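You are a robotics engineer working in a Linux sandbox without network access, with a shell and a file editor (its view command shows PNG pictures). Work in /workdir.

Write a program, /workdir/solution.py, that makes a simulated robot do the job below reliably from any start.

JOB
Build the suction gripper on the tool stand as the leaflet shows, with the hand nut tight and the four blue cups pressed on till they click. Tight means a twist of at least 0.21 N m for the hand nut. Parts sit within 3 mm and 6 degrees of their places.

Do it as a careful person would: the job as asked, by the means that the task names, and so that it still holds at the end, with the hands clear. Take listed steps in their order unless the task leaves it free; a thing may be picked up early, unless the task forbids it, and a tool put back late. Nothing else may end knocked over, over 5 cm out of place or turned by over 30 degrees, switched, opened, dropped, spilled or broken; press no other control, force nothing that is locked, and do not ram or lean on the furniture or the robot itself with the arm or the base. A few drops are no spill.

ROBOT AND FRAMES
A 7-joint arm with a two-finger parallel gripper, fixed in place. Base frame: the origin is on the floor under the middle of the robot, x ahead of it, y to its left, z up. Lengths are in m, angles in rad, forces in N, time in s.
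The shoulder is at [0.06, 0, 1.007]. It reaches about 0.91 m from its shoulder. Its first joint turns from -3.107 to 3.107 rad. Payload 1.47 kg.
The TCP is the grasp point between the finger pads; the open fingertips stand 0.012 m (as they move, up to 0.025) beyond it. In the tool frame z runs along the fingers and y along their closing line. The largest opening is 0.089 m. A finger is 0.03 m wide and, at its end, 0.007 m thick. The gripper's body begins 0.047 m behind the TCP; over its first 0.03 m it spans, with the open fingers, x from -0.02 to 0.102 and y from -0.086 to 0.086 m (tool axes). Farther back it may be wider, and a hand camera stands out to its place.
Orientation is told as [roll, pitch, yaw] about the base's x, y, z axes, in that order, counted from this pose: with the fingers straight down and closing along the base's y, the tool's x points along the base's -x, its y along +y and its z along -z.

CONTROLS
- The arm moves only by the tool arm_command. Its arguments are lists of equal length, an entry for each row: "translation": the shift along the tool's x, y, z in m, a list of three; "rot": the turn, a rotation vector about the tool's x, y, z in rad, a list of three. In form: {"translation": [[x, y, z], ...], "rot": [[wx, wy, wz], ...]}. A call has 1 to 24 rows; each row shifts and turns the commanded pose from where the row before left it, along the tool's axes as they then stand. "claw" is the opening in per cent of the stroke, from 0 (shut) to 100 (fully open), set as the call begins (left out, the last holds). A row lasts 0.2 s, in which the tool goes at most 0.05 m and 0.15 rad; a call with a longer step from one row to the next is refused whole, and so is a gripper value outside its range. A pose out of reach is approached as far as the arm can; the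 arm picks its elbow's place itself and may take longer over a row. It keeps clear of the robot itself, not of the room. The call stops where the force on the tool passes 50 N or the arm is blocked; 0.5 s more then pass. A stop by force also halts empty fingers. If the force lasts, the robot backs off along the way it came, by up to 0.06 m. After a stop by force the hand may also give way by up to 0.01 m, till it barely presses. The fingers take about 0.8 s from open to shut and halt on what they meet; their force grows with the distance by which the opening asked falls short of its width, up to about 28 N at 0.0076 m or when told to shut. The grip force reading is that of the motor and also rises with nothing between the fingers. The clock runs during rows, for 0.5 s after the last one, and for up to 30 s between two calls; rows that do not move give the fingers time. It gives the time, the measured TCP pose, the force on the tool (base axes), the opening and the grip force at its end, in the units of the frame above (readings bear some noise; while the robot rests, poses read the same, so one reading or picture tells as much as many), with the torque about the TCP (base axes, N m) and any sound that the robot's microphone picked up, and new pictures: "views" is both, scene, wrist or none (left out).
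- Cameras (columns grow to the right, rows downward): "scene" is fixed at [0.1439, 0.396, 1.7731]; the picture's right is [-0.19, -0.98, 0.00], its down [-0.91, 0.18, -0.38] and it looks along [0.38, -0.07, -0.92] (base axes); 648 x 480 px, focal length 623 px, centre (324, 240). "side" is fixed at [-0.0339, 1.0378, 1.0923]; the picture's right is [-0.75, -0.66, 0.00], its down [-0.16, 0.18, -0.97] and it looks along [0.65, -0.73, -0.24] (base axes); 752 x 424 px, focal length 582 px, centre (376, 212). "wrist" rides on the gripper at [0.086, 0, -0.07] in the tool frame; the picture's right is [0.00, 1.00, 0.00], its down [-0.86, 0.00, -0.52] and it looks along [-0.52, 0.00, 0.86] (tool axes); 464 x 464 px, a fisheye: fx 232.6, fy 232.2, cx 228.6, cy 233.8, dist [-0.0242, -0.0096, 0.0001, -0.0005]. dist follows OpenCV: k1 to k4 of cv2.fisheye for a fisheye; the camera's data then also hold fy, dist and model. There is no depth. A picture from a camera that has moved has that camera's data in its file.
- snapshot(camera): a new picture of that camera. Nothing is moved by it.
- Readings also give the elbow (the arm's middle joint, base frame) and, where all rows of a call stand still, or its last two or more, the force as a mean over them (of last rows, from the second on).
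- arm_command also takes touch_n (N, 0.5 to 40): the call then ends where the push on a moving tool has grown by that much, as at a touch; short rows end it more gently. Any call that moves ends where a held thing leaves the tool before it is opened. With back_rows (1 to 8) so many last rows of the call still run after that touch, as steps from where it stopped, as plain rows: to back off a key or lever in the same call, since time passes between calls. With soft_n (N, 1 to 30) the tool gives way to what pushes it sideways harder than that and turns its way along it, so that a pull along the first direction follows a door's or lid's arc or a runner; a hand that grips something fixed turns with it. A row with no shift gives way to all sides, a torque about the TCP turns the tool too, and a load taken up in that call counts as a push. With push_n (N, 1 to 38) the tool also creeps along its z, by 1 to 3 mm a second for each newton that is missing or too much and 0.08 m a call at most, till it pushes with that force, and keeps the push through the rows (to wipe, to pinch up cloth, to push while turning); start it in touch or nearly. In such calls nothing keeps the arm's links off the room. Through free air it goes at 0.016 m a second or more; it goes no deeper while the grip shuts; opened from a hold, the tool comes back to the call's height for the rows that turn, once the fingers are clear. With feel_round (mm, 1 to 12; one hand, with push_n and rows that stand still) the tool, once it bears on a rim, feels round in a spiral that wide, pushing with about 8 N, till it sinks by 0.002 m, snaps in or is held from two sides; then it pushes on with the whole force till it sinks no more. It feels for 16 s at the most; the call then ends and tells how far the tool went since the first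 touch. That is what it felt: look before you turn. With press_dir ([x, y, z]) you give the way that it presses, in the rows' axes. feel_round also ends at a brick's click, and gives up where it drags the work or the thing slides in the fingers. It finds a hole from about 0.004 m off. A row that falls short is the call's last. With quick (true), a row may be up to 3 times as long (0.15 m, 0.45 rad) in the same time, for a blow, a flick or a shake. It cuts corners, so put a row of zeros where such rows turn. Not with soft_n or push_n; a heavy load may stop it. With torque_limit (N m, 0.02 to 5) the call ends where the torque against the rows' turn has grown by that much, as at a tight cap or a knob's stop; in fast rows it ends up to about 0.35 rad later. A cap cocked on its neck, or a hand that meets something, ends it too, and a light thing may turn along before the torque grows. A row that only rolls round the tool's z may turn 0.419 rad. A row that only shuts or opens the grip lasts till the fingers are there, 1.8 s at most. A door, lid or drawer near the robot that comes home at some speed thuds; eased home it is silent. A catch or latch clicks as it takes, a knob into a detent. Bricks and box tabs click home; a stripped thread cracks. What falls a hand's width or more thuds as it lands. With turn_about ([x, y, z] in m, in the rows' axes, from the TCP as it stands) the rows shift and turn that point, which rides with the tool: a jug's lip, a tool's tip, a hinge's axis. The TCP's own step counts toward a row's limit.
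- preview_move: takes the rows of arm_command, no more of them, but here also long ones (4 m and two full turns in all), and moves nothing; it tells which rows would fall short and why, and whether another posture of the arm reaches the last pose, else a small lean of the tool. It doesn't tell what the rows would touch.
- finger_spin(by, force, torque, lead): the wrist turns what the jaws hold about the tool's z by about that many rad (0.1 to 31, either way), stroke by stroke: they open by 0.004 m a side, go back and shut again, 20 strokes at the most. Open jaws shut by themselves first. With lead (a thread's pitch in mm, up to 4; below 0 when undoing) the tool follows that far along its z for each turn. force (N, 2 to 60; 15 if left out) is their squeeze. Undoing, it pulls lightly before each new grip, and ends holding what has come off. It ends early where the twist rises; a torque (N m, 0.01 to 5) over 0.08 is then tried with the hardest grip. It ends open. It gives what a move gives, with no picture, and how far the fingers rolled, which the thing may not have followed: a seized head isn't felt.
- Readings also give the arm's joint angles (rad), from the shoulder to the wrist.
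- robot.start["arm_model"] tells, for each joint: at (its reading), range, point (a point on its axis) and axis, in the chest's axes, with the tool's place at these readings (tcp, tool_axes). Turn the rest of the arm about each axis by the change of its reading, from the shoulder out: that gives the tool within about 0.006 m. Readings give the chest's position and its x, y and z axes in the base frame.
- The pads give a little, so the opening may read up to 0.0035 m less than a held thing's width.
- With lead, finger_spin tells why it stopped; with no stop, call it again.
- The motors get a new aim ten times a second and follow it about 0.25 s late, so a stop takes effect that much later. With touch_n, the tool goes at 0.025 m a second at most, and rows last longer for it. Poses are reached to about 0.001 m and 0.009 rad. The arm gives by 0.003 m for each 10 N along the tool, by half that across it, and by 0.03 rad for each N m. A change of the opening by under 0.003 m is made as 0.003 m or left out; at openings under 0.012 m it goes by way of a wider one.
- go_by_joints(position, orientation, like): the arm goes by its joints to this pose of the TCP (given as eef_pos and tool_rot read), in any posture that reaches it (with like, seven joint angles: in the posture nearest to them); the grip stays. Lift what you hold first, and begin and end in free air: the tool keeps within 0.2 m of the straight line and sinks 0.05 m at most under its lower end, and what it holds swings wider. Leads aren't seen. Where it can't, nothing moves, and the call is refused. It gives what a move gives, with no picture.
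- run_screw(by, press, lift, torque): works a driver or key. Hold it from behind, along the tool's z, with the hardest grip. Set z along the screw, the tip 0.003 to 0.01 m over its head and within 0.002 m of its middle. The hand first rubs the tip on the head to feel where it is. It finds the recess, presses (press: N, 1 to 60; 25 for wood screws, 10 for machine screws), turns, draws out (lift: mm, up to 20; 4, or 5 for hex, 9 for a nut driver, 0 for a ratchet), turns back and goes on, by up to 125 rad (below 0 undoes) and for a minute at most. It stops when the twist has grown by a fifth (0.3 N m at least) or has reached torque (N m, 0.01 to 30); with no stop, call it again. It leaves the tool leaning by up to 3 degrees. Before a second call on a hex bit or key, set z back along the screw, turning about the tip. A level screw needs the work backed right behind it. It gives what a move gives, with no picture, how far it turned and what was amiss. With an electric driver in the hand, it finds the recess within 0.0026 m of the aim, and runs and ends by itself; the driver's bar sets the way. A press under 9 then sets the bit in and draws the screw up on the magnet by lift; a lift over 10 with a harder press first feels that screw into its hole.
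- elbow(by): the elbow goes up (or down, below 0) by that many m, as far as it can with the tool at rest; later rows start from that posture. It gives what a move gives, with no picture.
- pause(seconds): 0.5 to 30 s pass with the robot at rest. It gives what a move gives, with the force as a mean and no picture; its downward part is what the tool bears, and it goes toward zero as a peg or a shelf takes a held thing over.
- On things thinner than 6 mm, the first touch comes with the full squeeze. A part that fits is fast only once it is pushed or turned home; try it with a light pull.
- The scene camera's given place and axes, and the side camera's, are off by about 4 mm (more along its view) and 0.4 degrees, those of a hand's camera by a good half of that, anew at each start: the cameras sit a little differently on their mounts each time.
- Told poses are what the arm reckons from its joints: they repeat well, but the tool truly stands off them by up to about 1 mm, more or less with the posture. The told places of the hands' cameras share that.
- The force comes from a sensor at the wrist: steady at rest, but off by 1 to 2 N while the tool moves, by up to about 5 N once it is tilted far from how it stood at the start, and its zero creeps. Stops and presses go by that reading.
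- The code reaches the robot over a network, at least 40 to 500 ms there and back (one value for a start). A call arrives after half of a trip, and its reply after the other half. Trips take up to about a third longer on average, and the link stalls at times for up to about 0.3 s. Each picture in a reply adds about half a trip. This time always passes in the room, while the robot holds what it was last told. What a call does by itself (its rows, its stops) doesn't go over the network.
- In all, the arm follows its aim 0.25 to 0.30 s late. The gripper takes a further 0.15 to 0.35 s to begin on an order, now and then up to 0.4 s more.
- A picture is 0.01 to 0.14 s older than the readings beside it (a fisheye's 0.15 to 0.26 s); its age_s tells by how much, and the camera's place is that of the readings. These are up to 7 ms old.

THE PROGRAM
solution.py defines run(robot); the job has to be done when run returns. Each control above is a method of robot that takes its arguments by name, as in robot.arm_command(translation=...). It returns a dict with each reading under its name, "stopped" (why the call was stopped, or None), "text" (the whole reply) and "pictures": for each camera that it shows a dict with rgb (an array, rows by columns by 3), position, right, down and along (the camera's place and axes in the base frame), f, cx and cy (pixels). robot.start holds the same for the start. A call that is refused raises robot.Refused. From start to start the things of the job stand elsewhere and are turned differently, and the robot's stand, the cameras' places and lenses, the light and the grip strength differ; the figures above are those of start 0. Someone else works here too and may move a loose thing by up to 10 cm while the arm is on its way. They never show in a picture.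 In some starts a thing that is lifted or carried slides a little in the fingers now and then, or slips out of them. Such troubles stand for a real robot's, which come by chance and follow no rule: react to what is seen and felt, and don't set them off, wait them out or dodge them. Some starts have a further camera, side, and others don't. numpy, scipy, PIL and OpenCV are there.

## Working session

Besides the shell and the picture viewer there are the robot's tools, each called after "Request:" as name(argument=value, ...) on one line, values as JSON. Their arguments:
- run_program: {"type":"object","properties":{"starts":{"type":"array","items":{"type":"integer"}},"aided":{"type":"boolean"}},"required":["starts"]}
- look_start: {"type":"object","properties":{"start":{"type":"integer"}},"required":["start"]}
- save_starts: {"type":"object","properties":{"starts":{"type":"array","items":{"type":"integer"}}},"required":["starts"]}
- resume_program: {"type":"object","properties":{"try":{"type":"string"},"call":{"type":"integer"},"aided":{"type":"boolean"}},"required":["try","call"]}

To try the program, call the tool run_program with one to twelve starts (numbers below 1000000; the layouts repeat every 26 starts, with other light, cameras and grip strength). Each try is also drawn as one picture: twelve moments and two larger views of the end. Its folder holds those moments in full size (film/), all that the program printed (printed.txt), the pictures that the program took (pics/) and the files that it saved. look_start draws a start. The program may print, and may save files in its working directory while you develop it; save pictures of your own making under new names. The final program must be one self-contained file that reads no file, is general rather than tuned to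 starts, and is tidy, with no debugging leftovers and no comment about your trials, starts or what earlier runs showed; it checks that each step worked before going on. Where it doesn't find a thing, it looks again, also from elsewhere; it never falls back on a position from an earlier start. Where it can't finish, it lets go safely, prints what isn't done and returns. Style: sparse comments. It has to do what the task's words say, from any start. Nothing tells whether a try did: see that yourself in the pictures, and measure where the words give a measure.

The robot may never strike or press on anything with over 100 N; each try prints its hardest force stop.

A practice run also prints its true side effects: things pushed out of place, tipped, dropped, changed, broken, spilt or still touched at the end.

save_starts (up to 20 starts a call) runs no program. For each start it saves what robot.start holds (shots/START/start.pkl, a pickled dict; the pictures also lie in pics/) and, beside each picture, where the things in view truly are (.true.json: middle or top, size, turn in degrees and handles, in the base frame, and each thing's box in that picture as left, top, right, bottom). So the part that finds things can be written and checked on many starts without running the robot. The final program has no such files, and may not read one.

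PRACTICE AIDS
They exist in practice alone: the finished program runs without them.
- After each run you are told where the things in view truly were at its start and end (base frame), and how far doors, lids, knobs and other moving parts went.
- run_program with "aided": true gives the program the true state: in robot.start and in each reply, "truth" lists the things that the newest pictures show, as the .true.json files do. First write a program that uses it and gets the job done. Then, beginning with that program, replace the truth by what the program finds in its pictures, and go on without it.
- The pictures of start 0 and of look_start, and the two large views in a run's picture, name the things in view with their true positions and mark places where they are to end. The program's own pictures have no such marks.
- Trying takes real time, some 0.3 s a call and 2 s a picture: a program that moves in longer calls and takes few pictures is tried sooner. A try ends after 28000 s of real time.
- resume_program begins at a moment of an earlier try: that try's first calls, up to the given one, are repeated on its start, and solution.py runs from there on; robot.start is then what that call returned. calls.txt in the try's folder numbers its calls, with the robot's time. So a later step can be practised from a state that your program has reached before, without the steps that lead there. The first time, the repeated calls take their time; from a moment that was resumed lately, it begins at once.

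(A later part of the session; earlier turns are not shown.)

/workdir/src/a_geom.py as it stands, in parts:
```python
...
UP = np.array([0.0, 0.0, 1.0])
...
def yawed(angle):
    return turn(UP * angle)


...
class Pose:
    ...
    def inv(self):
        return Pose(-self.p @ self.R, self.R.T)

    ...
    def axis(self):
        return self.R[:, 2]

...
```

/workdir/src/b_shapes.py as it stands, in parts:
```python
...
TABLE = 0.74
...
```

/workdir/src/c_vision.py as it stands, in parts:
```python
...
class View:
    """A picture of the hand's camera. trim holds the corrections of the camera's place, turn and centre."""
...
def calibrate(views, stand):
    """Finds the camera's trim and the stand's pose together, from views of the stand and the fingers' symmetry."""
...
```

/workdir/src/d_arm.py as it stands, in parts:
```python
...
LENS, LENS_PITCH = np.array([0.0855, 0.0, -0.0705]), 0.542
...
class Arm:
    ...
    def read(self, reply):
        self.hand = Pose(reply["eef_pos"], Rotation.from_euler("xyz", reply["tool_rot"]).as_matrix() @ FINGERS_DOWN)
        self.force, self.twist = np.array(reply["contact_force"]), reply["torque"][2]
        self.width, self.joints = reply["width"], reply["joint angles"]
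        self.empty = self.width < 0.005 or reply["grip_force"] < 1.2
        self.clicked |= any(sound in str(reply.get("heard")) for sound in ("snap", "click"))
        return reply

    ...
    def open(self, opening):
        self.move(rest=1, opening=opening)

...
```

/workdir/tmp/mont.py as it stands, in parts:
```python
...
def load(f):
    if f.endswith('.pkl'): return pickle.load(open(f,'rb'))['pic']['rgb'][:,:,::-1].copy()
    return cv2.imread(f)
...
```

View /workdir/runs/039_start359/film.png

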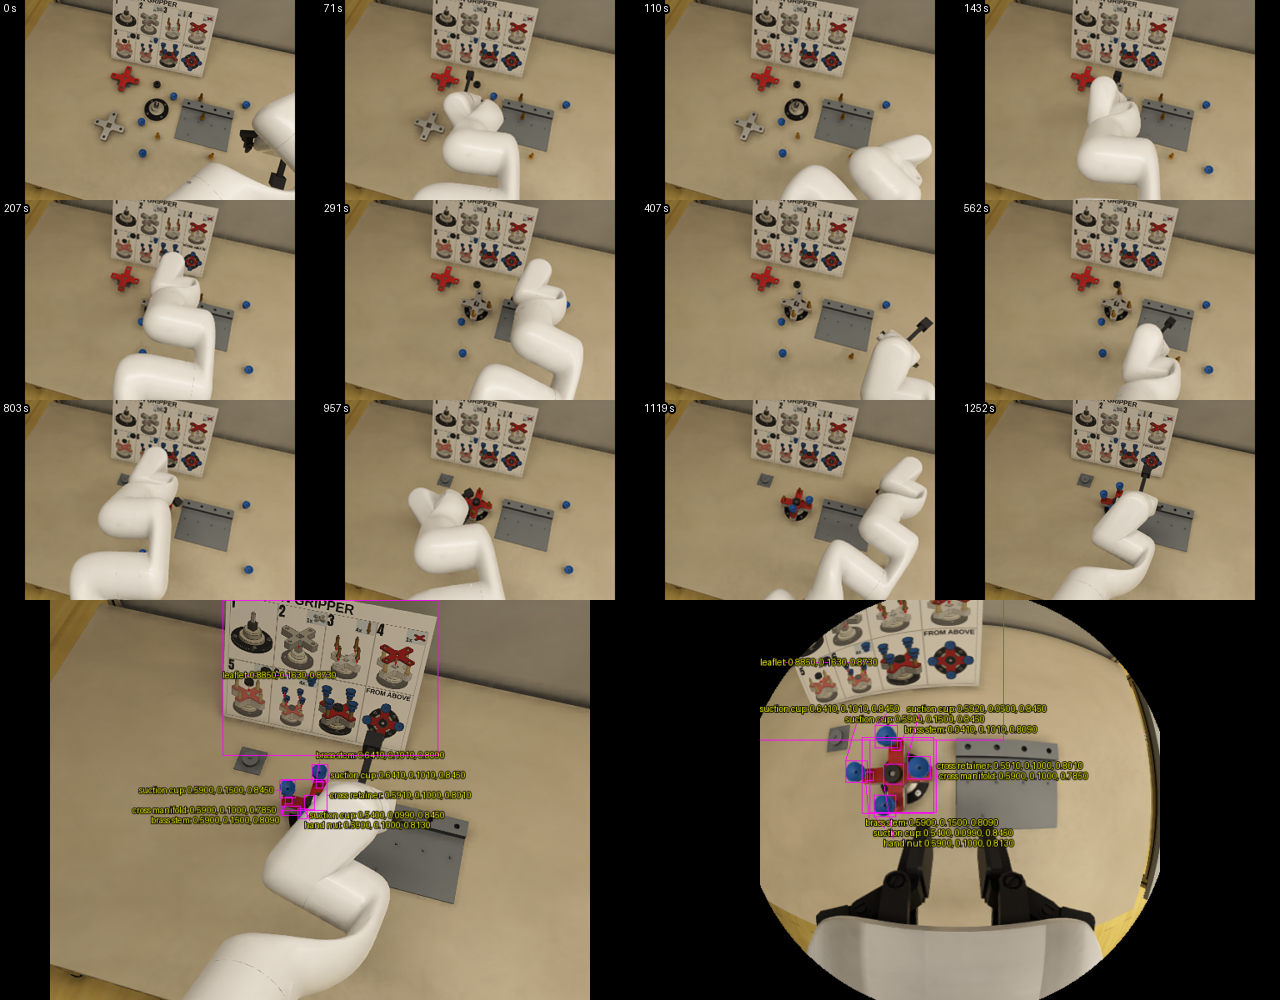

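Request:
run_program(starts=[361,362,363,364,365,366,367,368,369,370,371,372])

```text
start 361: the program ran to its end; ended at 1046 s after 516 calls; force stops 0; side effects: none; picture: runs/040_start361/film.png
truly, at the start (base frame, m): cross manifold middle [0.474, 0.586, 0.75], turned 174.0 degrees; cross retainer middle [0.69, 0.57, 0.758], turned -90.0 degrees; brass stem middle [0.7, 0.352, 0.769], turned -35.0 degrees; brass stem middle [0.583, 0.248, 0.774], turned 134.0 degrees; brass stem middle [0.496, 0.027, 0.769], turned 27.0 degrees; brass stem middle [0.709, 0.236, 0.769], turned 72.0 degrees; suction cup middle [0.551, 0.447, 0.754], turned -94.0 degrees; suction cup middle [0.414, 0.339, 0.754], turned 8.0 degrees; suction cup middle [0.474, 0.342, 0.754], turned -100.0 degrees; suction cup middle [0.525, 0.079, 0.754], turned 172.0 degrees; hand nut middle [0.769, 0.077, 0.749], turned 56.0 degrees
truly, at the end (base frame, m): cross manifold middle [0.59, 0.4, 0.785], turned 91.0 degrees; cross retainer middle [0.59, 0.401, 0.801], turned -88.0 degrees; brass stem middle [0.541, 0.399, 0.809], turned -23.0 degrees; brass stem middle [0.592, 0.35, 0.809], turned 141.0 degrees; brass stem middle [0.641, 0.402, 0.809], turned 70.0 degrees; brass stem middle [0.589, 0.45, 0.809], turned 68.0 degrees; suction cup middle [0.589, 0.451, 0.845], turned -38.0 degrees; suction cup middle [0.592, 0.35, 0.845], turned -2.0 degrees; suction cup middle [0.541, 0.399, 0.845], turned -145.0 degrees; suction cup middle [0.641, 0.402, 0.845], turned 117.0 degrees; hand nut middle [0.59, 0.4, 0.813], turned 47.0 degrees
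Hitch: a part has been moved
The nut is tightened to 0.47 N m.
The gripper is built.

start 362: the program ran to its end; ended at 977 s after 483 calls; force stops 0; side effects: none; picture: runs/040_start362/film.png
truly, at the start (base frame, m): cross manifold middle [0.458, 0.332, 0.75], turned 24.0 degrees; cross retainer middle [0.69, 0.37, 0.758], turned -90.0 degrees; brass stem middle [0.765, 0.202, 0.769], turned -13.0 degrees; brass stem middle [0.76, -0.019, 0.769], turned -85.0 degrees; brass stem middle [0.722, -0.001, 0.769], turned -12.0 degrees; brass stem middle [0.735, 0.154, 0.769], turned 56.0 degrees; suction cup middle [0.637, 0.27, 0.754], turned 112.0 degrees; suction cup middle [0.555, -0.17, 0.754], turned -94.0 degrees; suction cup middle [0.607, 0.017, 0.759], turned 97.0 degrees; suction cup middle [0.462, 0.181, 0.754], turned -132.0 degrees; hand nut middle [0.738, 0.09, 0.749], turned 144.0 degrees
truly, at the end (base frame, m): cross manifold middle [0.59, 0.2, 0.785], turned 0.0 degrees; cross retainer middle [0.59, 0.2, 0.801], turned -90.0 degrees; brass stem middle [0.54, 0.2, 0.809], turned 7.0 degrees; brass stem middle [0.59, 0.15, 0.809], turned -43.0 degrees; brass stem middle [0.64, 0.2, 0.809], turned 8.0 degrees; brass stem middle [0.59, 0.25, 0.809], turned 70.0 degrees; suction cup middle [0.59, 0.25, 0.845], turned 88.0 degrees; suction cup middle [0.59, 0.15, 0.845], turned -59.0 degrees; suction cup middle [0.64, 0.2, 0.845], turned 115.0 degrees; suction cup middle [0.54, 0.2, 0.845], turned -157.0 degrees; hand nut middle [0.59, 0.2, 0.813], turned 102.0 degrees
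Hitch: a part has been moved
The nut is tightened to 0.42 N m.
The gripper is built.

start 363: the program ran to its end; ended at 1011 s after 517 calls; force stops 0; side effects: none; picture: runs/040_start363/film.png
truly, at the start (base frame, m): cross manifold middle [0.505, 0.323, 0.75], turned -154.0 degrees; cross retainer middle [0.74, 0.37, 0.758], turned -90.0 degrees; brass stem middle [0.658, 0.077, 0.774], turned 157.0 degrees; brass stem middle [0.73, -0.142, 0.769], turned -90.0 degrees; brass stem middle [0.738, 0.108, 0.769], turned -132.0 degrees; brass stem middle [0.558, 0.046, 0.774], turned -130.0 degrees; suction cup middle [0.737, 0.219, 0.754], turned -78.0 degrees; suction cup middle [0.448, 0.148, 0.754], turned 43.0 degrees; suction cup middle [0.654, -0.003, 0.759], turned -84.0 degrees; suction cup middle [0.792, 0.058, 0.754], turned -106.0 degrees; hand nut middle [0.816, -0.092, 0.749], turned -133.0 degrees
truly, at the end (base frame, m): cross manifold middle [0.641, 0.2, 0.785], turned 179.0 degrees; cross retainer middle [0.641, 0.2, 0.801], turned -91.0 degrees; brass stem middle [0.591, 0.201, 0.809], turned -167.0 degrees; brass stem middle [0.64, 0.15, 0.809], turned -75.0 degrees; brass stem middle [0.691, 0.199, 0.809], turned -136.0 degrees; brass stem middle [0.641, 0.251, 0.809], turned -111.0 degrees; suction cup middle [0.591, 0.201, 0.845], turned -63.0 degrees; suction cup middle [0.691, 0.199, 0.845], turned 40.0 degrees; suction cup middle [0.641, 0.251, 0.845], turned 124.0 degrees; suction cup middle [0.64, 0.15, 0.845], turned -131.0 degrees; hand nut middle [0.64, 0.2, 0.813], turned -129.0 degrees
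The nut is tightened to 0.38 N m.
Hitch: a part has been moved
The gripper is built.

start 364: the program ran to its end; ended at 1018 s after 522 calls; force stops 0; side effects: none; picture: runs/040_start364/film.png
truly, at the start (base frame, m): cross manifold middle [0.507, 0.601, 0.75], turned 15.0 degrees; cross retainer middle [0.69, 0.52, 0.758], turned -90.0 degrees; brass stem middle [0.67, 0.344, 0.769], turned 136.0 degrees; brass stem middle [0.743, 0.258, 0.769], turned -3.0 degrees; brass stem middle [0.454, 0.302, 0.769], turned -47.0 degrees; brass stem middle [0.7, 0.27, 0.769], turned 123.0 degrees; suction cup middle [0.52, 0.288, 0.754], turned 115.0 degrees; suction cup middle [0.399, 0.265, 0.754], turned -6.0 degrees; suction cup middle [0.555, 0.188, 0.759], turned -150.0 degrees; suction cup middle [0.471, -0.041, 0.754], turned -88.0 degrees; hand nut middle [0.569, 0.453, 0.749], turned -63.0 degrees
truly, at the end (base frame, m): cross manifold middle [0.591, 0.35, 0.785], turned 0.0 degrees; cross retainer middle [0.591, 0.35, 0.801], turned -91.0 degrees; brass stem middle [0.641, 0.35, 0.809], turned 136.0 degrees; brass stem middle [0.541, 0.351, 0.809], turned 12.0 degrees; brass stem middle [0.59, 0.3, 0.809], turned -47.0 degrees; brass stem middle [0.592, 0.4, 0.809], turned 138.0 degrees; suction cup middle [0.592, 0.4, 0.845], turned 97.0 degrees; suction cup middle [0.541, 0.351, 0.845], turned -8.0 degrees; suction cup middle [0.59, 0.3, 0.845], turned -108.0 degrees; suction cup middle [0.641, 0.35, 0.845], turned -51.0 degrees; hand nut middle [0.59, 0.35, 0.813], turned -178.0 degrees
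The nut is tightened to 0.46 N m.
Hitch: a part has been moved
The gripper is built.

start 365: the program ran to its end; ended at 1025 s after 498 calls; force stops 0; side effects: none; picture: runs/040_start365/film.png
truly, at the start (base frame, m): cross manifold middle [0.538, 0.344, 0.75], turned -91.0 degrees; cross retainer middle [0.69, 0.27, 0.758], turned -90.0 degrees; brass stem middle [0.732, -0.212, 0.769], turned 147.0 degrees; brass stem middle [0.591, 0.232, 0.769], turned -30.0 degrees; brass stem middle [0.699, 0.172, 0.769], turned -31.0 degrees; brass stem middle [0.451, -0.167, 0.769], turned -89.0 degrees; suction cup middle [0.657, 0.04, 0.754], turned 122.0 degrees; suction cup middle [0.406, 0.126, 0.754], turned 108.0 degrees; suction cup middle [0.537, 0.067, 0.754], turned -144.0 degrees; suction cup middle [0.71, 0.109, 0.754], turned -25.0 degrees; hand nut middle [0.723, -0.145, 0.749], turned 9.0 degrees
truly, at the end (base frame, m): cross manifold middle [0.59, 0.1, 0.785], turned 178.0 degrees; cross retainer middle [0.59, 0.1, 0.801], turned -90.0 degrees; brass stem middle [0.541, 0.101, 0.809], turned -160.0 degrees; brass stem middle [0.589, 0.05, 0.809], turned -48.0 degrees; brass stem middle [0.64, 0.099, 0.809], turned -37.0 degrees; brass stem middle [0.592, 0.151, 0.809], turned -50.0 degrees; suction cup middle [0.64, 0.099, 0.845], turned 175.0 degrees; suction cup middle [0.592, 0.151, 0.845], turned 104.0 degrees; suction cup middle [0.541, 0.101, 0.845], turned -161.0 degrees; suction cup middle [0.589, 0.05, 0.845], turned -133.0 degrees; hand nut middle [0.59, 0.1, 0.813], turned 15.0 degrees; leaflet middle [0.868, 0.112, 0.873], turned -91.0 degrees
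Hitch: the part left the fingers
The nut is tightened to 0.39 N m.
The gripper is built.

start 366: the program ran to its end; ended at 1009 s after 523 calls; force stops 0; side effects: none; picture: runs/040_start366/film.png
truly, at the start (base frame, m): cross manifold middle [0.41, 0.414, 0.75], turned 21.0 degrees; cross retainer middle [0.74, 0.47, 0.758], turned -90.0 degrees; brass stem middle [0.475, 0.265, 0.769], turned 57.0 degrees; brass stem middle [0.59, 0.244, 0.769], turned -46.0 degrees; brass stem middle [0.615, 0.178, 0.774], turned 92.0 degrees; brass stem middle [0.683, 0.211, 0.769], turned 65.0 degrees; suction cup middle [0.626, 0.405, 0.754], turned 85.0 degrees; suction cup middle [0.503, 0.114, 0.754], turned 25.0 degrees; suction cup middle [0.693, -0.06, 0.754], turned -133.0 degrees; suction cup middle [0.777, 0.191, 0.754], turned 78.0 degrees; hand nut middle [0.716, 0.369, 0.749], turned 92.0 degrees
truly, at the end (base frame, m): cross manifold middle [0.641, 0.3, 0.785], turned 0.0 degrees; cross retainer middle [0.641, 0.3, 0.801], turned -90.0 degrees; brass stem middle [0.641, 0.35, 0.809], turned 44.0 degrees; brass stem middle [0.641, 0.25, 0.809], turned -38.0 degrees; brass stem middle [0.691, 0.3, 0.809], turned 65.0 degrees; brass stem middle [0.591, 0.299, 0.809], turned 177.0 degrees; suction cup middle [0.641, 0.25, 0.845], turned 13.0 degrees; suction cup middle [0.641, 0.35, 0.845], turned 42.0 degrees; suction cup middle [0.691, 0.3, 0.845], turned -102.0 degrees; suction cup middle [0.591, 0.299, 0.845], turned 81.0 degrees; hand nut middle [0.64, 0.3, 0.813], turned 56.0 degrees
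The nut is tightened to 0.35 N m.
The gripper is built.

start 367: the program ran to its end; ended at 873 s after 454 calls; force stops 0; side effects: none; picture: runs/040_start367/film.png
truly, at the start (base frame, m): cross manifold middle [0.403, 0.051, 0.75], turned -87.0 degrees; cross retainer middle [0.69, 0.27, 0.758], turned -90.0 degrees; brass stem middle [0.674, 0.048, 0.769], turned 122.0 degrees; brass stem middle [0.555, 0.039, 0.769], turned -114.0 degrees; brass stem middle [0.734, 0.061, 0.769], turned 14.0 degrees; brass stem middle [0.439, -0.079, 0.769], turned 113.0 degrees; suction cup middle [0.518, 0.241, 0.754], turned 168.0 degrees; suction cup middle [0.743, -0.22, 0.754], turned 95.0 degrees; suction cup middle [0.55, -0.296, 0.754], turned -58.0 degrees; suction cup middle [0.596, -0.123, 0.759], turned 79.0 degrees; hand nut middle [0.718, -0.106, 0.749], turned 80.0 degrees
truly, at the end (base frame, m): cross manifold middle [0.59, 0.099, 0.785], turned -91.0 degrees; cross retainer middle [0.591, 0.099, 0.801], turned -91.0 degrees; brass stem middle [0.641, 0.098, 0.809], turned 127.0 degrees; brass stem middle [0.541, 0.1, 0.809], turned -73.0 degrees; brass stem middle [0.59, 0.049, 0.809], turned -33.0 degrees; brass stem middle [0.591, 0.149, 0.809], turned 142.0 degrees; suction cup middle [0.541, 0.1, 0.845], turned 152.0 degrees; suction cup middle [0.641, 0.099, 0.845], turned 122.0 degrees; suction cup middle [0.59, 0.049, 0.845], turned -22.0 degrees; suction cup middle [0.591, 0.149, 0.845], turned 86.0 degrees; hand nut middle [0.59, 0.1, 0.813], turned 134.0 degrees; leaflet middle [0.88, 0.03, 0.873], turned -91.0 degrees
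The nut is tightened to 0.35 N m.
The gripper is built.

start 368: the program ran to its end; ended at 1284 s after 571 calls; force stops 0; side effects: none; picture: runs/040_start368/film.png
truly, at the start (base frame, m): cross manifold middle [0.472, 0.499, 0.75], turned -173.0 degrees; cross retainer middle [0.69, 0.47, 0.758], turned -90.0 degrees; brass stem middle [0.75, 0.026, 0.769], turned 0.0 degrees; brass stem middle [0.424, 0.333, 0.769], turned 111.0 degrees; brass stem middle [0.651, 0.323, 0.769], turned -97.0 degrees; brass stem middle [0.738, 0.139, 0.769], turned -39.0 degrees; suction cup middle [0.458, 0.128, 0.754], turned -2.0 degrees; suction cup middle [0.707, 0.236, 0.754], turned -9.0 degrees; suction cup middle [0.508, 0.268, 0.754], turned -178.0 degrees; suction cup middle [0.626, -0.1, 0.754], turned 148.0 degrees; hand nut middle [0.482, -0.046, 0.749], turned 131.0 degrees
truly, at the end (base frame, m): cross manifold middle [0.59, 0.3, 0.785], turned -179.0 degrees; cross retainer middle [0.591, 0.301, 0.801], turned -89.0 degrees; brass stem middle [0.59, 0.35, 0.809], turned 22.0 degrees; brass stem middle [0.591, 0.25, 0.809], turned 93.0 degrees; brass stem middle [0.541, 0.3, 0.809], turned -94.0 degrees; brass stem middle [0.64, 0.301, 0.809], turned -35.0 degrees; suction cup middle [0.64, 0.301, 0.845], turned 18.0 degrees; suction cup middle [0.541, 0.3, 0.845], turned 3.0 degrees; suction cup middle [0.591, 0.25, 0.845], turned 166.0 degrees; suction cup middle [0.59, 0.35, 0.845], turned 81.0 degrees; hand nut middle [0.59, 0.3, 0.813], turned 87.0 degrees
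The nut is tightened to 0.39 N m.
Hitch: a part has been moved
The gripper is built.

start 369: the program ran to its end; ended at 907 s after 430 calls; force stops 0; side effects: none; picture: runs/040_start369/film.png
truly, at the start (base frame, m): cross manifold middle [0.404, 0.593, 0.75], turned 125.0 degrees; cross retainer middle [0.69, 0.52, 0.758], turned -90.0 degrees; brass stem middle [0.387, 0.371, 0.769], turned 150.0 degrees; brass stem middle [0.608, 0.143, 0.774], turned 94.0 degrees; brass stem middle [0.57, 0.425, 0.769], turned 50.0 degrees; brass stem middle [0.719, 0.161, 0.769], turned -176.0 degrees; suction cup middle [0.689, 0.066, 0.754], turned -161.0 degrees; suction cup middle [0.692, 0.304, 0.754], turned -46.0 degrees; suction cup middle [0.568, 0.084, 0.759], turned -22.0 degrees; suction cup middle [0.776, 0.064, 0.754], turned 46.0 degrees; hand nut middle [0.5, 0.418, 0.749], turned 87.0 degrees
truly, at the end (base frame, m): cross manifold middle [0.591, 0.35, 0.785], turned 90.0 degrees; cross retainer middle [0.59, 0.35, 0.801], turned -90.0 degrees; brass stem middle [0.59, 0.4, 0.809], turned 140.0 degrees; brass stem middle [0.59, 0.3, 0.809], turned 132.0 degrees; brass stem middle [0.541, 0.35, 0.809], turned 152.0 degrees; brass stem middle [0.641, 0.35, 0.809], turned -160.0 degrees; suction cup middle [0.59, 0.3, 0.845], turned -126.0 degrees; suction cup middle [0.541, 0.35, 0.845], turned -93.0 degrees; suction cup middle [0.59, 0.4, 0.845], turned -86.0 degrees; suction cup middle [0.641, 0.35, 0.845], turned 72.0 degrees; hand nut middle [0.59, 0.35, 0.813], turned -24.0 degrees
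The nut is tightened to 0.39 N m.
The gripper is built.

start 370: the program ran to its end; ended at 961 s after 476 calls; force stops 0; side effects: none; picture: runs/040_start370/film.png
truly, at the start (base frame, m): cross manifold middle [0.479, 0.45, 0.75], turned 171.0 degrees; cross retainer middle [0.69, 0.47, 0.758], turned -90.0 degrees; brass stem middle [0.705, 0.06, 0.769], turned -99.0 degrees; brass stem middle [0.7, -0.112, 0.769], turned 158.0 degrees; brass stem middle [0.518, 0.244, 0.769], turned -54.0 degrees; brass stem middle [0.412, 0.206, 0.769], turned -177.0 degrees; suction cup middle [0.721, 0.295, 0.754], turned -25.0 degrees; suction cup middle [0.427, 0.024, 0.754], turned -89.0 degrees; suction cup middle [0.512, 0.31, 0.754], turned 97.0 degrees; suction cup middle [0.451, 0.27, 0.754], turned -71.0 degrees; hand nut middle [0.661, 0.313, 0.749], turned 152.0 degrees
truly, at the end (base frame, m): cross manifold middle [0.59, 0.299, 0.785], turned 89.0 degrees; cross retainer middle [0.591, 0.299, 0.801], turned -91.0 degrees; brass stem middle [0.541, 0.3, 0.809], turned -73.0 degrees; brass stem middle [0.59, 0.25, 0.809], turned -166.0 degrees; brass stem middle [0.64, 0.298, 0.809], turned -58.0 degrees; brass stem middle [0.592, 0.35, 0.809], turned -174.0 degrees; suction cup middle [0.64, 0.298, 0.845], turned -23.0 degrees; suction cup middle [0.541, 0.3, 0.845], turned -61.0 degrees; suction cup middle [0.59, 0.25, 0.845], turned 133.0 degrees; suction cup middle [0.592, 0.35, 0.845], turned -85.0 degrees; hand nut middle [0.59, 0.3, 0.813], turned 143.0 degrees
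The nut is tightened to 0.40 N m.
The gripper is built.

start 371: the program ran to its end; ended at 2583 s after 1304 calls; force stops 0; side effects: none; picture: runs/040_start371/film.png
truly, at the start (base frame, m): cross manifold middle [0.456, 0.602, 0.75], turned -67.0 degrees; cross retainer middle [0.69, 0.52, 0.758], turned -90.0 degrees; brass stem middle [0.633, 0.404, 0.769], turned -126.0 degrees; brass stem middle [0.53, 0.411, 0.769], turned -142.0 degrees; brass stem middle [0.462, 0.4, 0.769], turned -19.0 degrees; brass stem middle [0.725, 0.169, 0.748], turned -96.0 degrees; suction cup middle [0.759, 0.364, 0.754], turned 27.0 degrees; suction cup middle [0.65, -0.041, 0.754], turned 72.0 degrees; suction cup middle [0.495, 0.069, 0.759], turned -10.0 degrees; suction cup middle [0.317, 0.31, 0.754], turned 90.0 degrees; hand nut middle [0.647, 0.322, 0.751], turned -111.0 degrees
truly, at the end (base frame, m): cross manifold middle [0.591, 0.35, 0.785], turned -91.0 degrees; cross retainer middle [0.591, 0.35, 0.801], turned -91.0 degrees; brass stem middle [0.541, 0.351, 0.809], turned -81.0 degrees; brass stem middle [0.641, 0.35, 0.809], turned -164.0 degrees; brass stem middle [0.59, 0.3, 0.809], turned -38.0 degrees; brass stem middle [0.592, 0.4, 0.809], turned 171.0 degrees; suction cup middle [0.541, 0.351, 0.845], turned -21.0 degrees; suction cup middle [0.641, 0.35, 0.845], turned 107.0 degrees; suction cup middle [0.592, 0.4, 0.845], turned 3.0 degrees; suction cup middle [0.59, 0.3, 0.845], turned 68.0 degrees; hand nut middle [0.59, 0.35, 0.813], turned 169.0 degrees
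Hitch: the part left the fingers
The nut is tightened to 0.44 N m.
Hitch: the part left the fingers
Hitch: a part has been moved
Hitch: the part left the fingers
Hitch: the hand met something on its way to the cup
Hitch: the part left the fingers
The gripper is built.

start 372: the program ran to its end; ended at 1663 s after 752 calls; force stops 0; side effects: none; picture: runs/040_start372/film.png
truly, at the start (base frame, m): cross manifold middle [0.398, 0.353, 0.75], turned -107.0 degrees; cross retainer middle [0.69, 0.37, 0.758], turned -90.0 degrees; brass stem middle [0.695, 0.236, 0.769], turned -78.0 degrees; brass stem middle [0.668, 0.142, 0.769], turned -33.0 degrees; brass stem middle [0.556, 0.054, 0.774], turned -149.0 degrees; brass stem middle [0.755, 0.156, 0.769], turned -87.0 degrees; suction cup middle [0.514, 0.231, 0.754], turned -162.0 degrees; suction cup middle [0.727, 0.037, 0.754], turned 98.0 degrees; suction cup middle [0.45, 0.14, 0.754], turned -126.0 degrees; suction cup middle [0.444, 0.015, 0.754], turned 51.0 degrees; hand nut middle [0.72, -0.049, 0.749], turned -97.0 degrees
truly, at the end (base frame, m): cross manifold middle [0.59, 0.2, 0.785], turned 179.0 degrees; cross retainer middle [0.59, 0.201, 0.801], turned -90.0 degrees; brass stem middle [0.641, 0.199, 0.809], turned -91.0 degrees; brass stem middle [0.591, 0.251, 0.809], turned -136.0 degrees; brass stem middle [0.589, 0.151, 0.809], turned -136.0 degrees; brass stem middle [0.54, 0.201, 0.809], turned -85.0 degrees; suction cup middle [0.591, 0.251, 0.845], turned -145.0 degrees; suction cup middle [0.589, 0.151, 0.845], turned 134.0 degrees; suction cup middle [0.641, 0.199, 0.845], turned -116.0 degrees; suction cup middle [0.54, 0.201, 0.845],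 turned 72.0 degrees; hand nut middle [0.59, 0.2, 0.813], turned -95.0 degrees
Hitch: the part left the fingers
Hitch: the fingers did not close on the stem
Hitch: the part left the fingers
The nut is tightened to 0.39 N m.
Hitch: the part left the fingers
Hitch: a part has been moved
The gripper is built.
```

View /workdir/runs/040_start371/film.png

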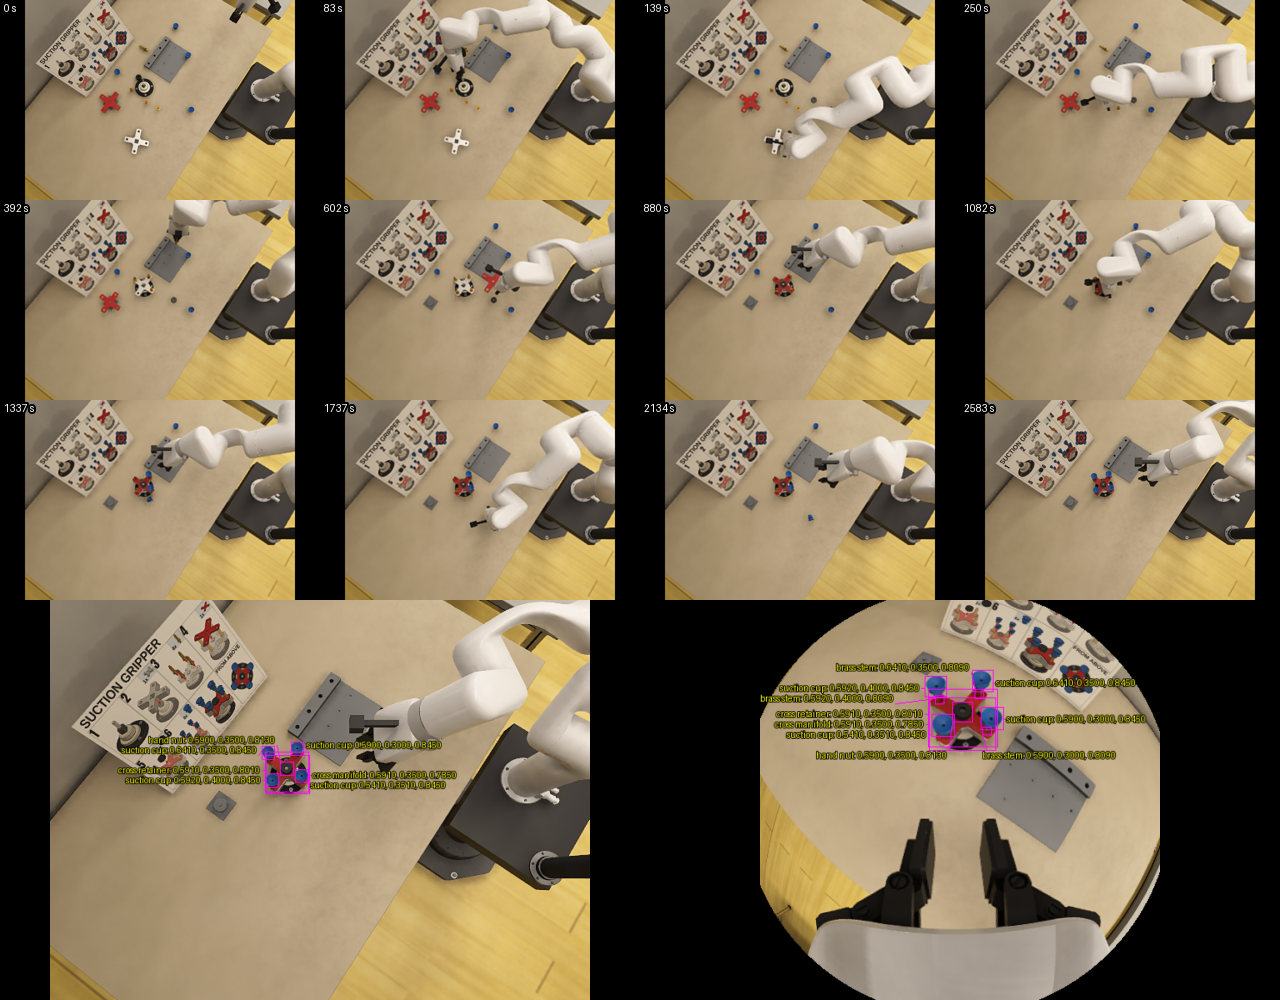

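```bash
cd /workdir/runs/040_start371 && ls | head; ls pics | wc -l; ls pics | head -5; grep -n 'finger_spin\|go_by' calls.txt | tr '\n' ';'; cat pics/$(ls pics | grep json | sed -n 5p)
```

```text
calls.txt
film
film.png
pics
printed.txt
solution.py
612
000_scene.json
000_scene.png
000_side.json
000_side.png
000_wrist.json
1:1 3.6 s go_by_joints;46:46 118.8 s go_by_joints;145:145 293.8 s go_by_joints;152:152 310.5 s go_by_joints;182:182 363.2 s go_by_joints;213:213 429.3 s go_by_joints;285:285 561.6 s go_by_joints;291:291 574.6 s go_by_joints;346:346 708.6 s finger_spin;349:349 748.2 s finger_spin;353:353 789.0 s finger_spin;360:360 833.4 s finger_spin;363:363 867.8 s finger_spin;431:431 990.5 s go_by_joints;460:460 1044.2 s go_by_joints;495:495 1109.0 s go_by_joints;536:536 1179.9 s go_by_joints;651:651 1402.2 s go_by_joints;658:658 1416.7 s go_by_joints;664:664 1430.9 s go_by_joints;691:691 1476.3 s go_by_joints;714:714 1513.9 s go_by_joints;721:721 1528.1 s go_by_joints;743:743 1566.5 s go_by_joints;763:763 1597.5 s go_by_joints;769:769 1613.9 s go_by_joints;776:776 1627.8 s go_by_joints;797:797 1662.9 s go_by_joints;822:822 1707.1 s go_by_joints;829:829 1723.0 s go_by_joints;849:849 1756.3 s go_by_joints;856:856 1772.4 s go_by_joints;874:874 1803.2 s go_by_joints;881:881 1819.9 s go_by_joints;899:899 1850.9 s go_by_joints;906:906 1867.2 s go_by_joints;924:924 1898.2 s go_by_joints;950:950 1940.0 s go_by_joints;973:973 1977.3 s go_by_joints;980:980 1994.7 s go_by_joints;999:999 2026.6 s go_by_joints;1006:1006 2042.7 s go_by_joints;1026:1026 2075.7 s go_by_joints;1033:1033 2092.4 s go_by_joints;1060:1060 2134.7 s go_by_joints;1067:1067 2150.6 s go_by_joints;1085:1085 2182.1 s go_by_joints;1092:1092 2200.0 s go_by_joints;1115:1115 2237.2 s go_by_joints;1122:1122 2253.1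 s go_by_joints;1146:1146 2291.5 s go_by_joints;1153:1153 2307.5 s go_by_joints;1173:1173 2341.5 s go_by_joints;1180:1180 2357.1 s go_by_joints;1200:1200 2390.4 s go_by_joints;1206:1206 2400.8 s go_by_joints;1230:1230 2447.8 s go_by_joints;1268:1268 2515.3 s go_by_joints;{"position": [0.5594, 0.137, 1.1195], "right": [0.2655, -0.9641, -0.0039], "down": [-0.9641, -0.2655, -0.0004], "along": [-0.0006, 0.0038, -1.0], "f": 232.6, "cx": 228.6, "cy": 233.8, "fy": 232.2, "dist": [-0.0242, -0.0096, 0.0001, -0.0005], "model": "fisheye", "age_s": 0.213}
```

```bash
cd /workdir/runs/040_start371 && ls pics | grep png | tail -n +150 | tr '\n' ' ' | cut -c1-600; echo; awk '$1>=640 && $1<=830' calls.txt | awk '{printf "%s:%s ",$1,substr($4,1,2)}'
```

```text
271_wrist.png 273_wrist.png 280_wrist.png 282_wrist.png 292_wrist.png 300_wrist.png 302_wrist.png 304_wrist.png 306_wrist.png 308_wrist.png 316_wrist.png 318_wrist.png 327_wrist.png 329_wrist.png 334_wrist.png 336_wrist.png 338_wrist.png 341_wrist.png 343_wrist.png 351_wrist.png 360_wrist.png 362_wrist.png 365_wrist.png 367_wrist.png 369_wrist.png 372_wrist.png 374_wrist.png 382_wrist.png 415_wrist.png 418_wrist.png 420_wrist.png 436_wrist.png 438_wrist.png 440_wrist.png 443_wrist.png 445_wrist.png 454_wrist.png 456_wrist.png 458_wrist.png 460_wrist.png 462_wrist.png 466_wrist.png 468_wrist.pn

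640:ar 641:ar 642:pa 643:ar 644:ar 645:ar 646:sn 647:ar 648:sn 649:ar 650:ar 651:go 652:ar 653:sn 654:ar 655:ar 656:ar 657:ar 658:go 659:ar 660:sn 661:ar 662:sn 663:ar 664:go 665:ar 666:sn 667:ar 668:sn 669:ar 670:sn 671:ar 672:ar 673:ar 674:ar 675:sn 676:ar 677:sn 678:ar 679:ar 680:ar 681:sn 682:ar 683:ar 684:ar 685:ar 686:ar 687:ar 688:ar 689:ar 690:ar 691:go 692:ar 693:sn 694:ar 695:sn 696:ar 697:sn 698:ar 699:ar 700:sn 701:ar 702:sn 703:ar 704:ar 705:ar 706:sn 707:ar 708:ar 709:ar 710:ar 711:ar 712:ar 713:ar 714:go 715:ar 716:sn 717:ar 718:sn 719:ar 720:ar 721:go 722:ar 723:sn 724:ar 725:ar 726:ar 727:ar 728:ar 729:ar 730:sn 731:ar 732:sn 733:ar 734:ar 735:ar 736:sn 737:ar 738:ar 739:pa 740:ar 741:ar 742:ar 743:go 744:ar 745:sn 746:ar 747:sn 748:ar 749:sn 750:ar 751:ar 752:ar 753:ar 754:sn 755:ar 756:sn 757:ar 758:ar 759:ar 760:pa 761:ar 762:ar 763:go 764:ar 765:sn 766:ar 767:sn 768:ar 769:go 770:ar 771:sn 772:ar 773:sn 774:ar 775:ar 776:go 777:ar 778:sn 779:ar 780:ar 781:ar 782:ar 783:sn 784:ar 785:sn 786:ar 787:ar 788:ar 789:sn 790:ar 791:ar 792:ar 793:ar 794:ar 795:ar 796:ar 797:go 798:ar 799:sn 800:ar 801:sn 802:ar 803:sn 804:ar 805:ar 806:ar 807:sn 808:ar 809:sn 810:ar 811:ar 812:ar 813:sn 814:ar 815:ar 816:ar 817:ar 818:ar 819:ar 820:ar 821:ar 822:go 823:ar 824:sn 825:ar 826:sn 827:ar 828:ar 829:go 830:ar 
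```

```bash
cd /workdir/runs/040_start371 && python3 - <<'E'
import glob,json,cv2,numpy as np,os
fs=sorted(glob.glob('pics/*_wrist.png'),key=lambda f:int(os.path.basename(f).split('_')[0]))
rows=[]
for f in fs:
    n=int(os.path.basename(f).split('_')[0]); j=json.load(open(f[:-3]+'json'))
    rows.append((n,f,j['position'],j['along']))
print(len(rows),rows[-1][0])
sel=[r for r in rows if r[0]>700 and r[2][2]<0.90]
print([(r[0]) for r in sel])
ims=[]
for n,f,p,a in sel[:48]:
    im=cv2.imread(f)[130:400,100:370]; im=cv2.resize(im,(200,200),interpolation=cv2.INTER_AREA)
    cv2.putText(im,f'{n} {p[0]:.2f},{p[1]:.2f},{p[2]-.74:.2f}',(2,12),0,0.4,(0,0,255),1); ims.append(im)
while len(ims)%8: ims.append(np.zeros_like(ims[0]))
cv2.imwrite('/workdir/a.png',np.vstack([np.hstack(ims[i:i+8]) for i in range(0,len(ims),8)]))
E
```

```text
304 1371
[733, 735, 739, 759, 761, 765, 789, 791, 795, 814, 816, 843, 845, 849, 868, 870, 874, 896, 898, 903, 924, 926, 930, 950, 952, 956, 975, 977, 981, 1000, 1002, 1007, 1024, 1026, 1030, 1051, 1053, 1057, 1079, 1081, 1085, 1109, 1111, 1115, 1139, 1141, 1145, 1169, 1171, 1175, 1201, 1203, 1207, 1228, 1230, 1234, 1254, 1256, 1260, 1286, 1288, 1292, 1309, 1311, 1346, 1348]
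```

View /workdir/a.png

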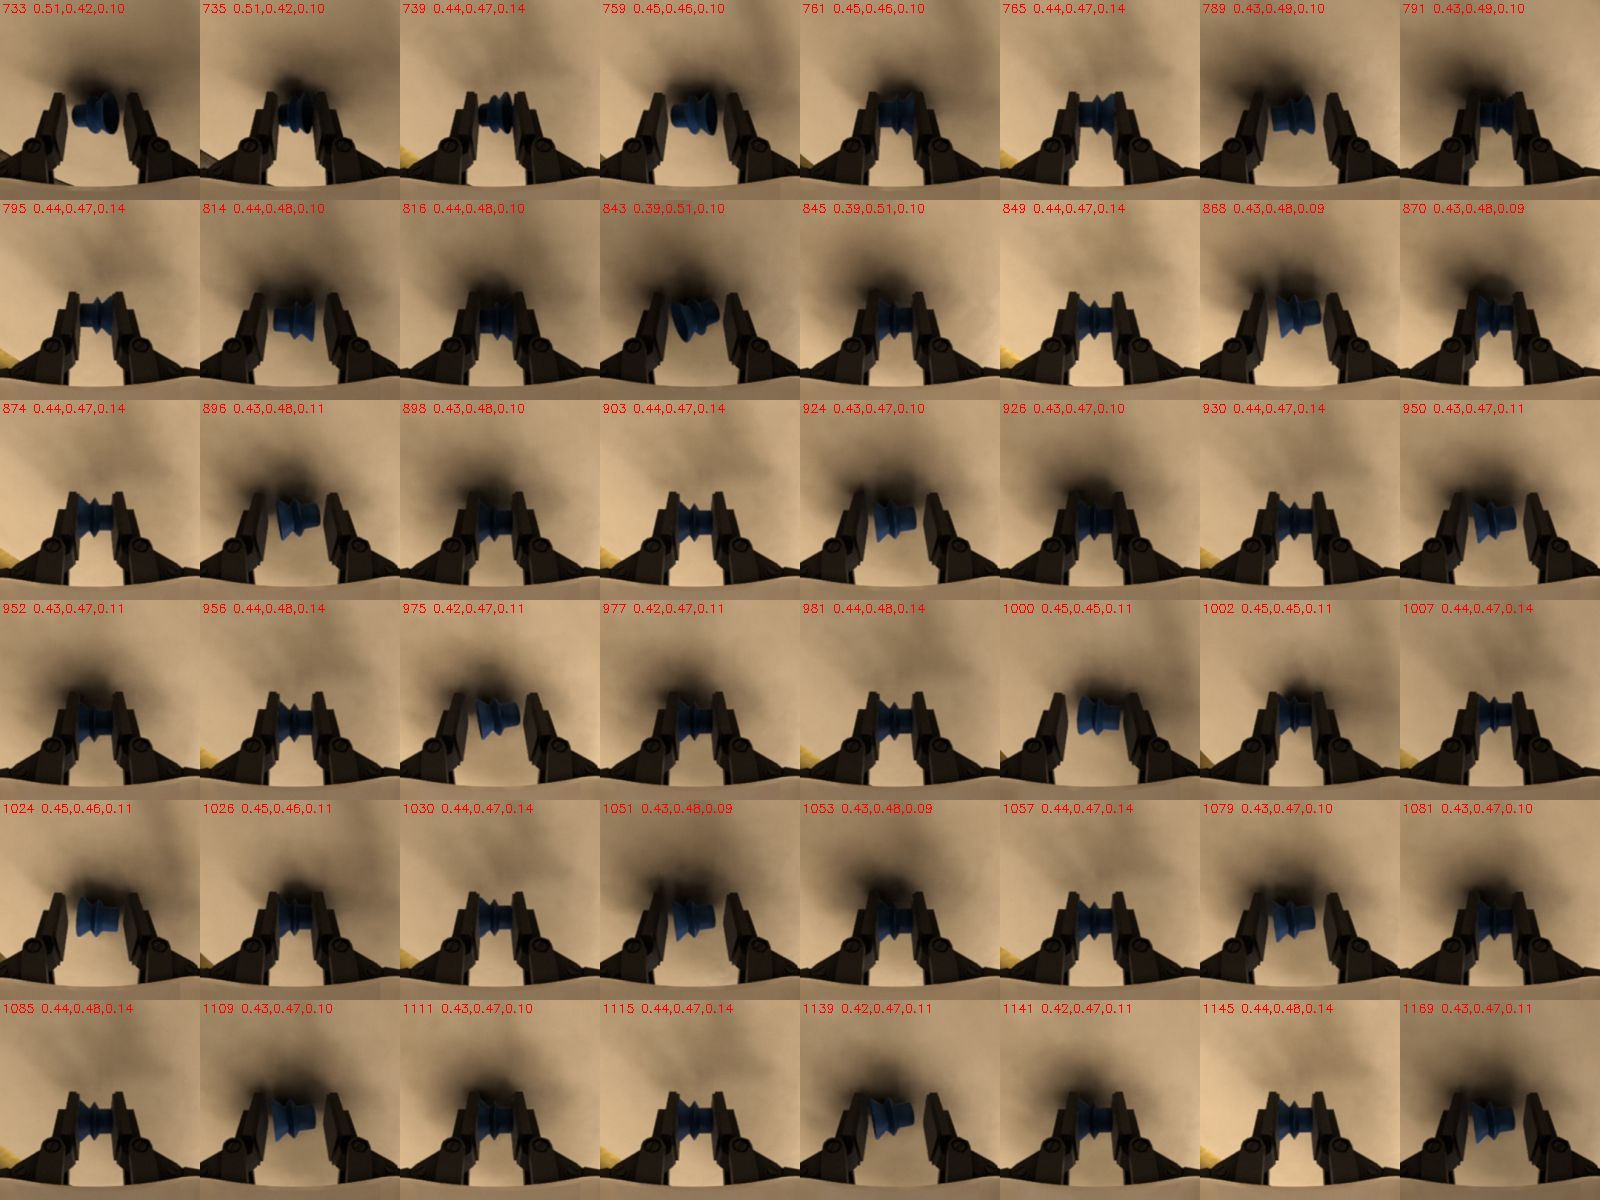

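```bash
cd /workdir && cat > tmp/off.py <<'E'
import glob,json,cv2,numpy as np,os,sys
exec(''.join(open(f).read() for f in sorted(glob.glob('/workdir/src/[a-y]_*.py'))))
np.set_printoptions(precision=1,suppress=True,linewidth=200)
def ps(q): return f'{(q.p-UP*TABLE*(q.p[2]>.5))*1e3} dir{np.degrees(np.arctan2(q.axis[1],q.axis[0])):.0f} lean{np.degrees(q.lean):.0f}' if q else 'None'
CAM=Pose(LENS,np.column_stack([[0,1,0],[-np.cos(LENS_PITCH),0,-np.sin(LENS_PITCH)],[-np.sin(LENS_PITCH),0,np.cos(LENS_PITCH)]]))
def nums(run): return sorted(int(os.path.basename(f).split('_')[0]) for f in glob.glob(f'/workdir/runs/{run}/pics/*_wrist.png'))
def load(run,n,trim=np.zeros(8),tone=None,width=0.0296):
    f=f'/workdir/runs/{run}/pics/{n:03d}_wrist'; j=json.load(open(f+'.json')); j['rgb']=cv2.imread(f+'.png')[...,::-1].copy()
    u,_,v=np.linalg.svd(np.column_stack([j['right'],j['down'],j['along']]))
    return View(j,Pose(j['position'],u@v)*CAM.inv(),width,trim,tone)
E
cat > tmp/o1.py <<'E'
exec(open('/workdir/tmp/off.py').read())
R='040_start371'; N=nums(R); print(N[:14])
v0=load(R,N[1]); close=[load(R,n,tone=v0.tone) for n in N[8:11]]
trim,st=calibrate(close,Pose([0.59,0.35,TABLE],yawed(0))); print(trim*1e3,ps(st))
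import pickle; pickle.dump((trim,v0.tone),open('/workdir/tmp/t371.pkl','wb'))
for n in N:
    if 870<n<930:
        j=json.load(open(f'/workdir/runs/{R}/pics/{n:03d}_wrist.json')); print(n,j['position'])
E
python3 tmp/o1.py
```

```text
[0, 4, 6, 9, 11, 14, 16, 19, 22, 24, 27, 30, 32, 35]
[   -1.3     2.1    -0.4     0.6     3.2    -1.  -1374.    143.6] [589.7 349.9  -0.2] dir0 lean0
874 [0.4376, 0.4744, 0.8757]
885 [0.4262, 0.3243, 0.96]
887 [0.2919, 0.4308, 0.9603]
892 [0.4218, 0.4797, 0.916]
896 [0.4256, 0.4812, 0.8451]
898 [0.4255, 0.4812, 0.845]
903 [0.4374, 0.475, 0.8799]
913 [0.4265, 0.3238, 0.9602]
915 [0.2947, 0.4303, 0.9594]
920 [0.4279, 0.4738, 0.9082]
924 [0.4325, 0.4737, 0.8397]
926 [0.4318, 0.4728, 0.8396]
```

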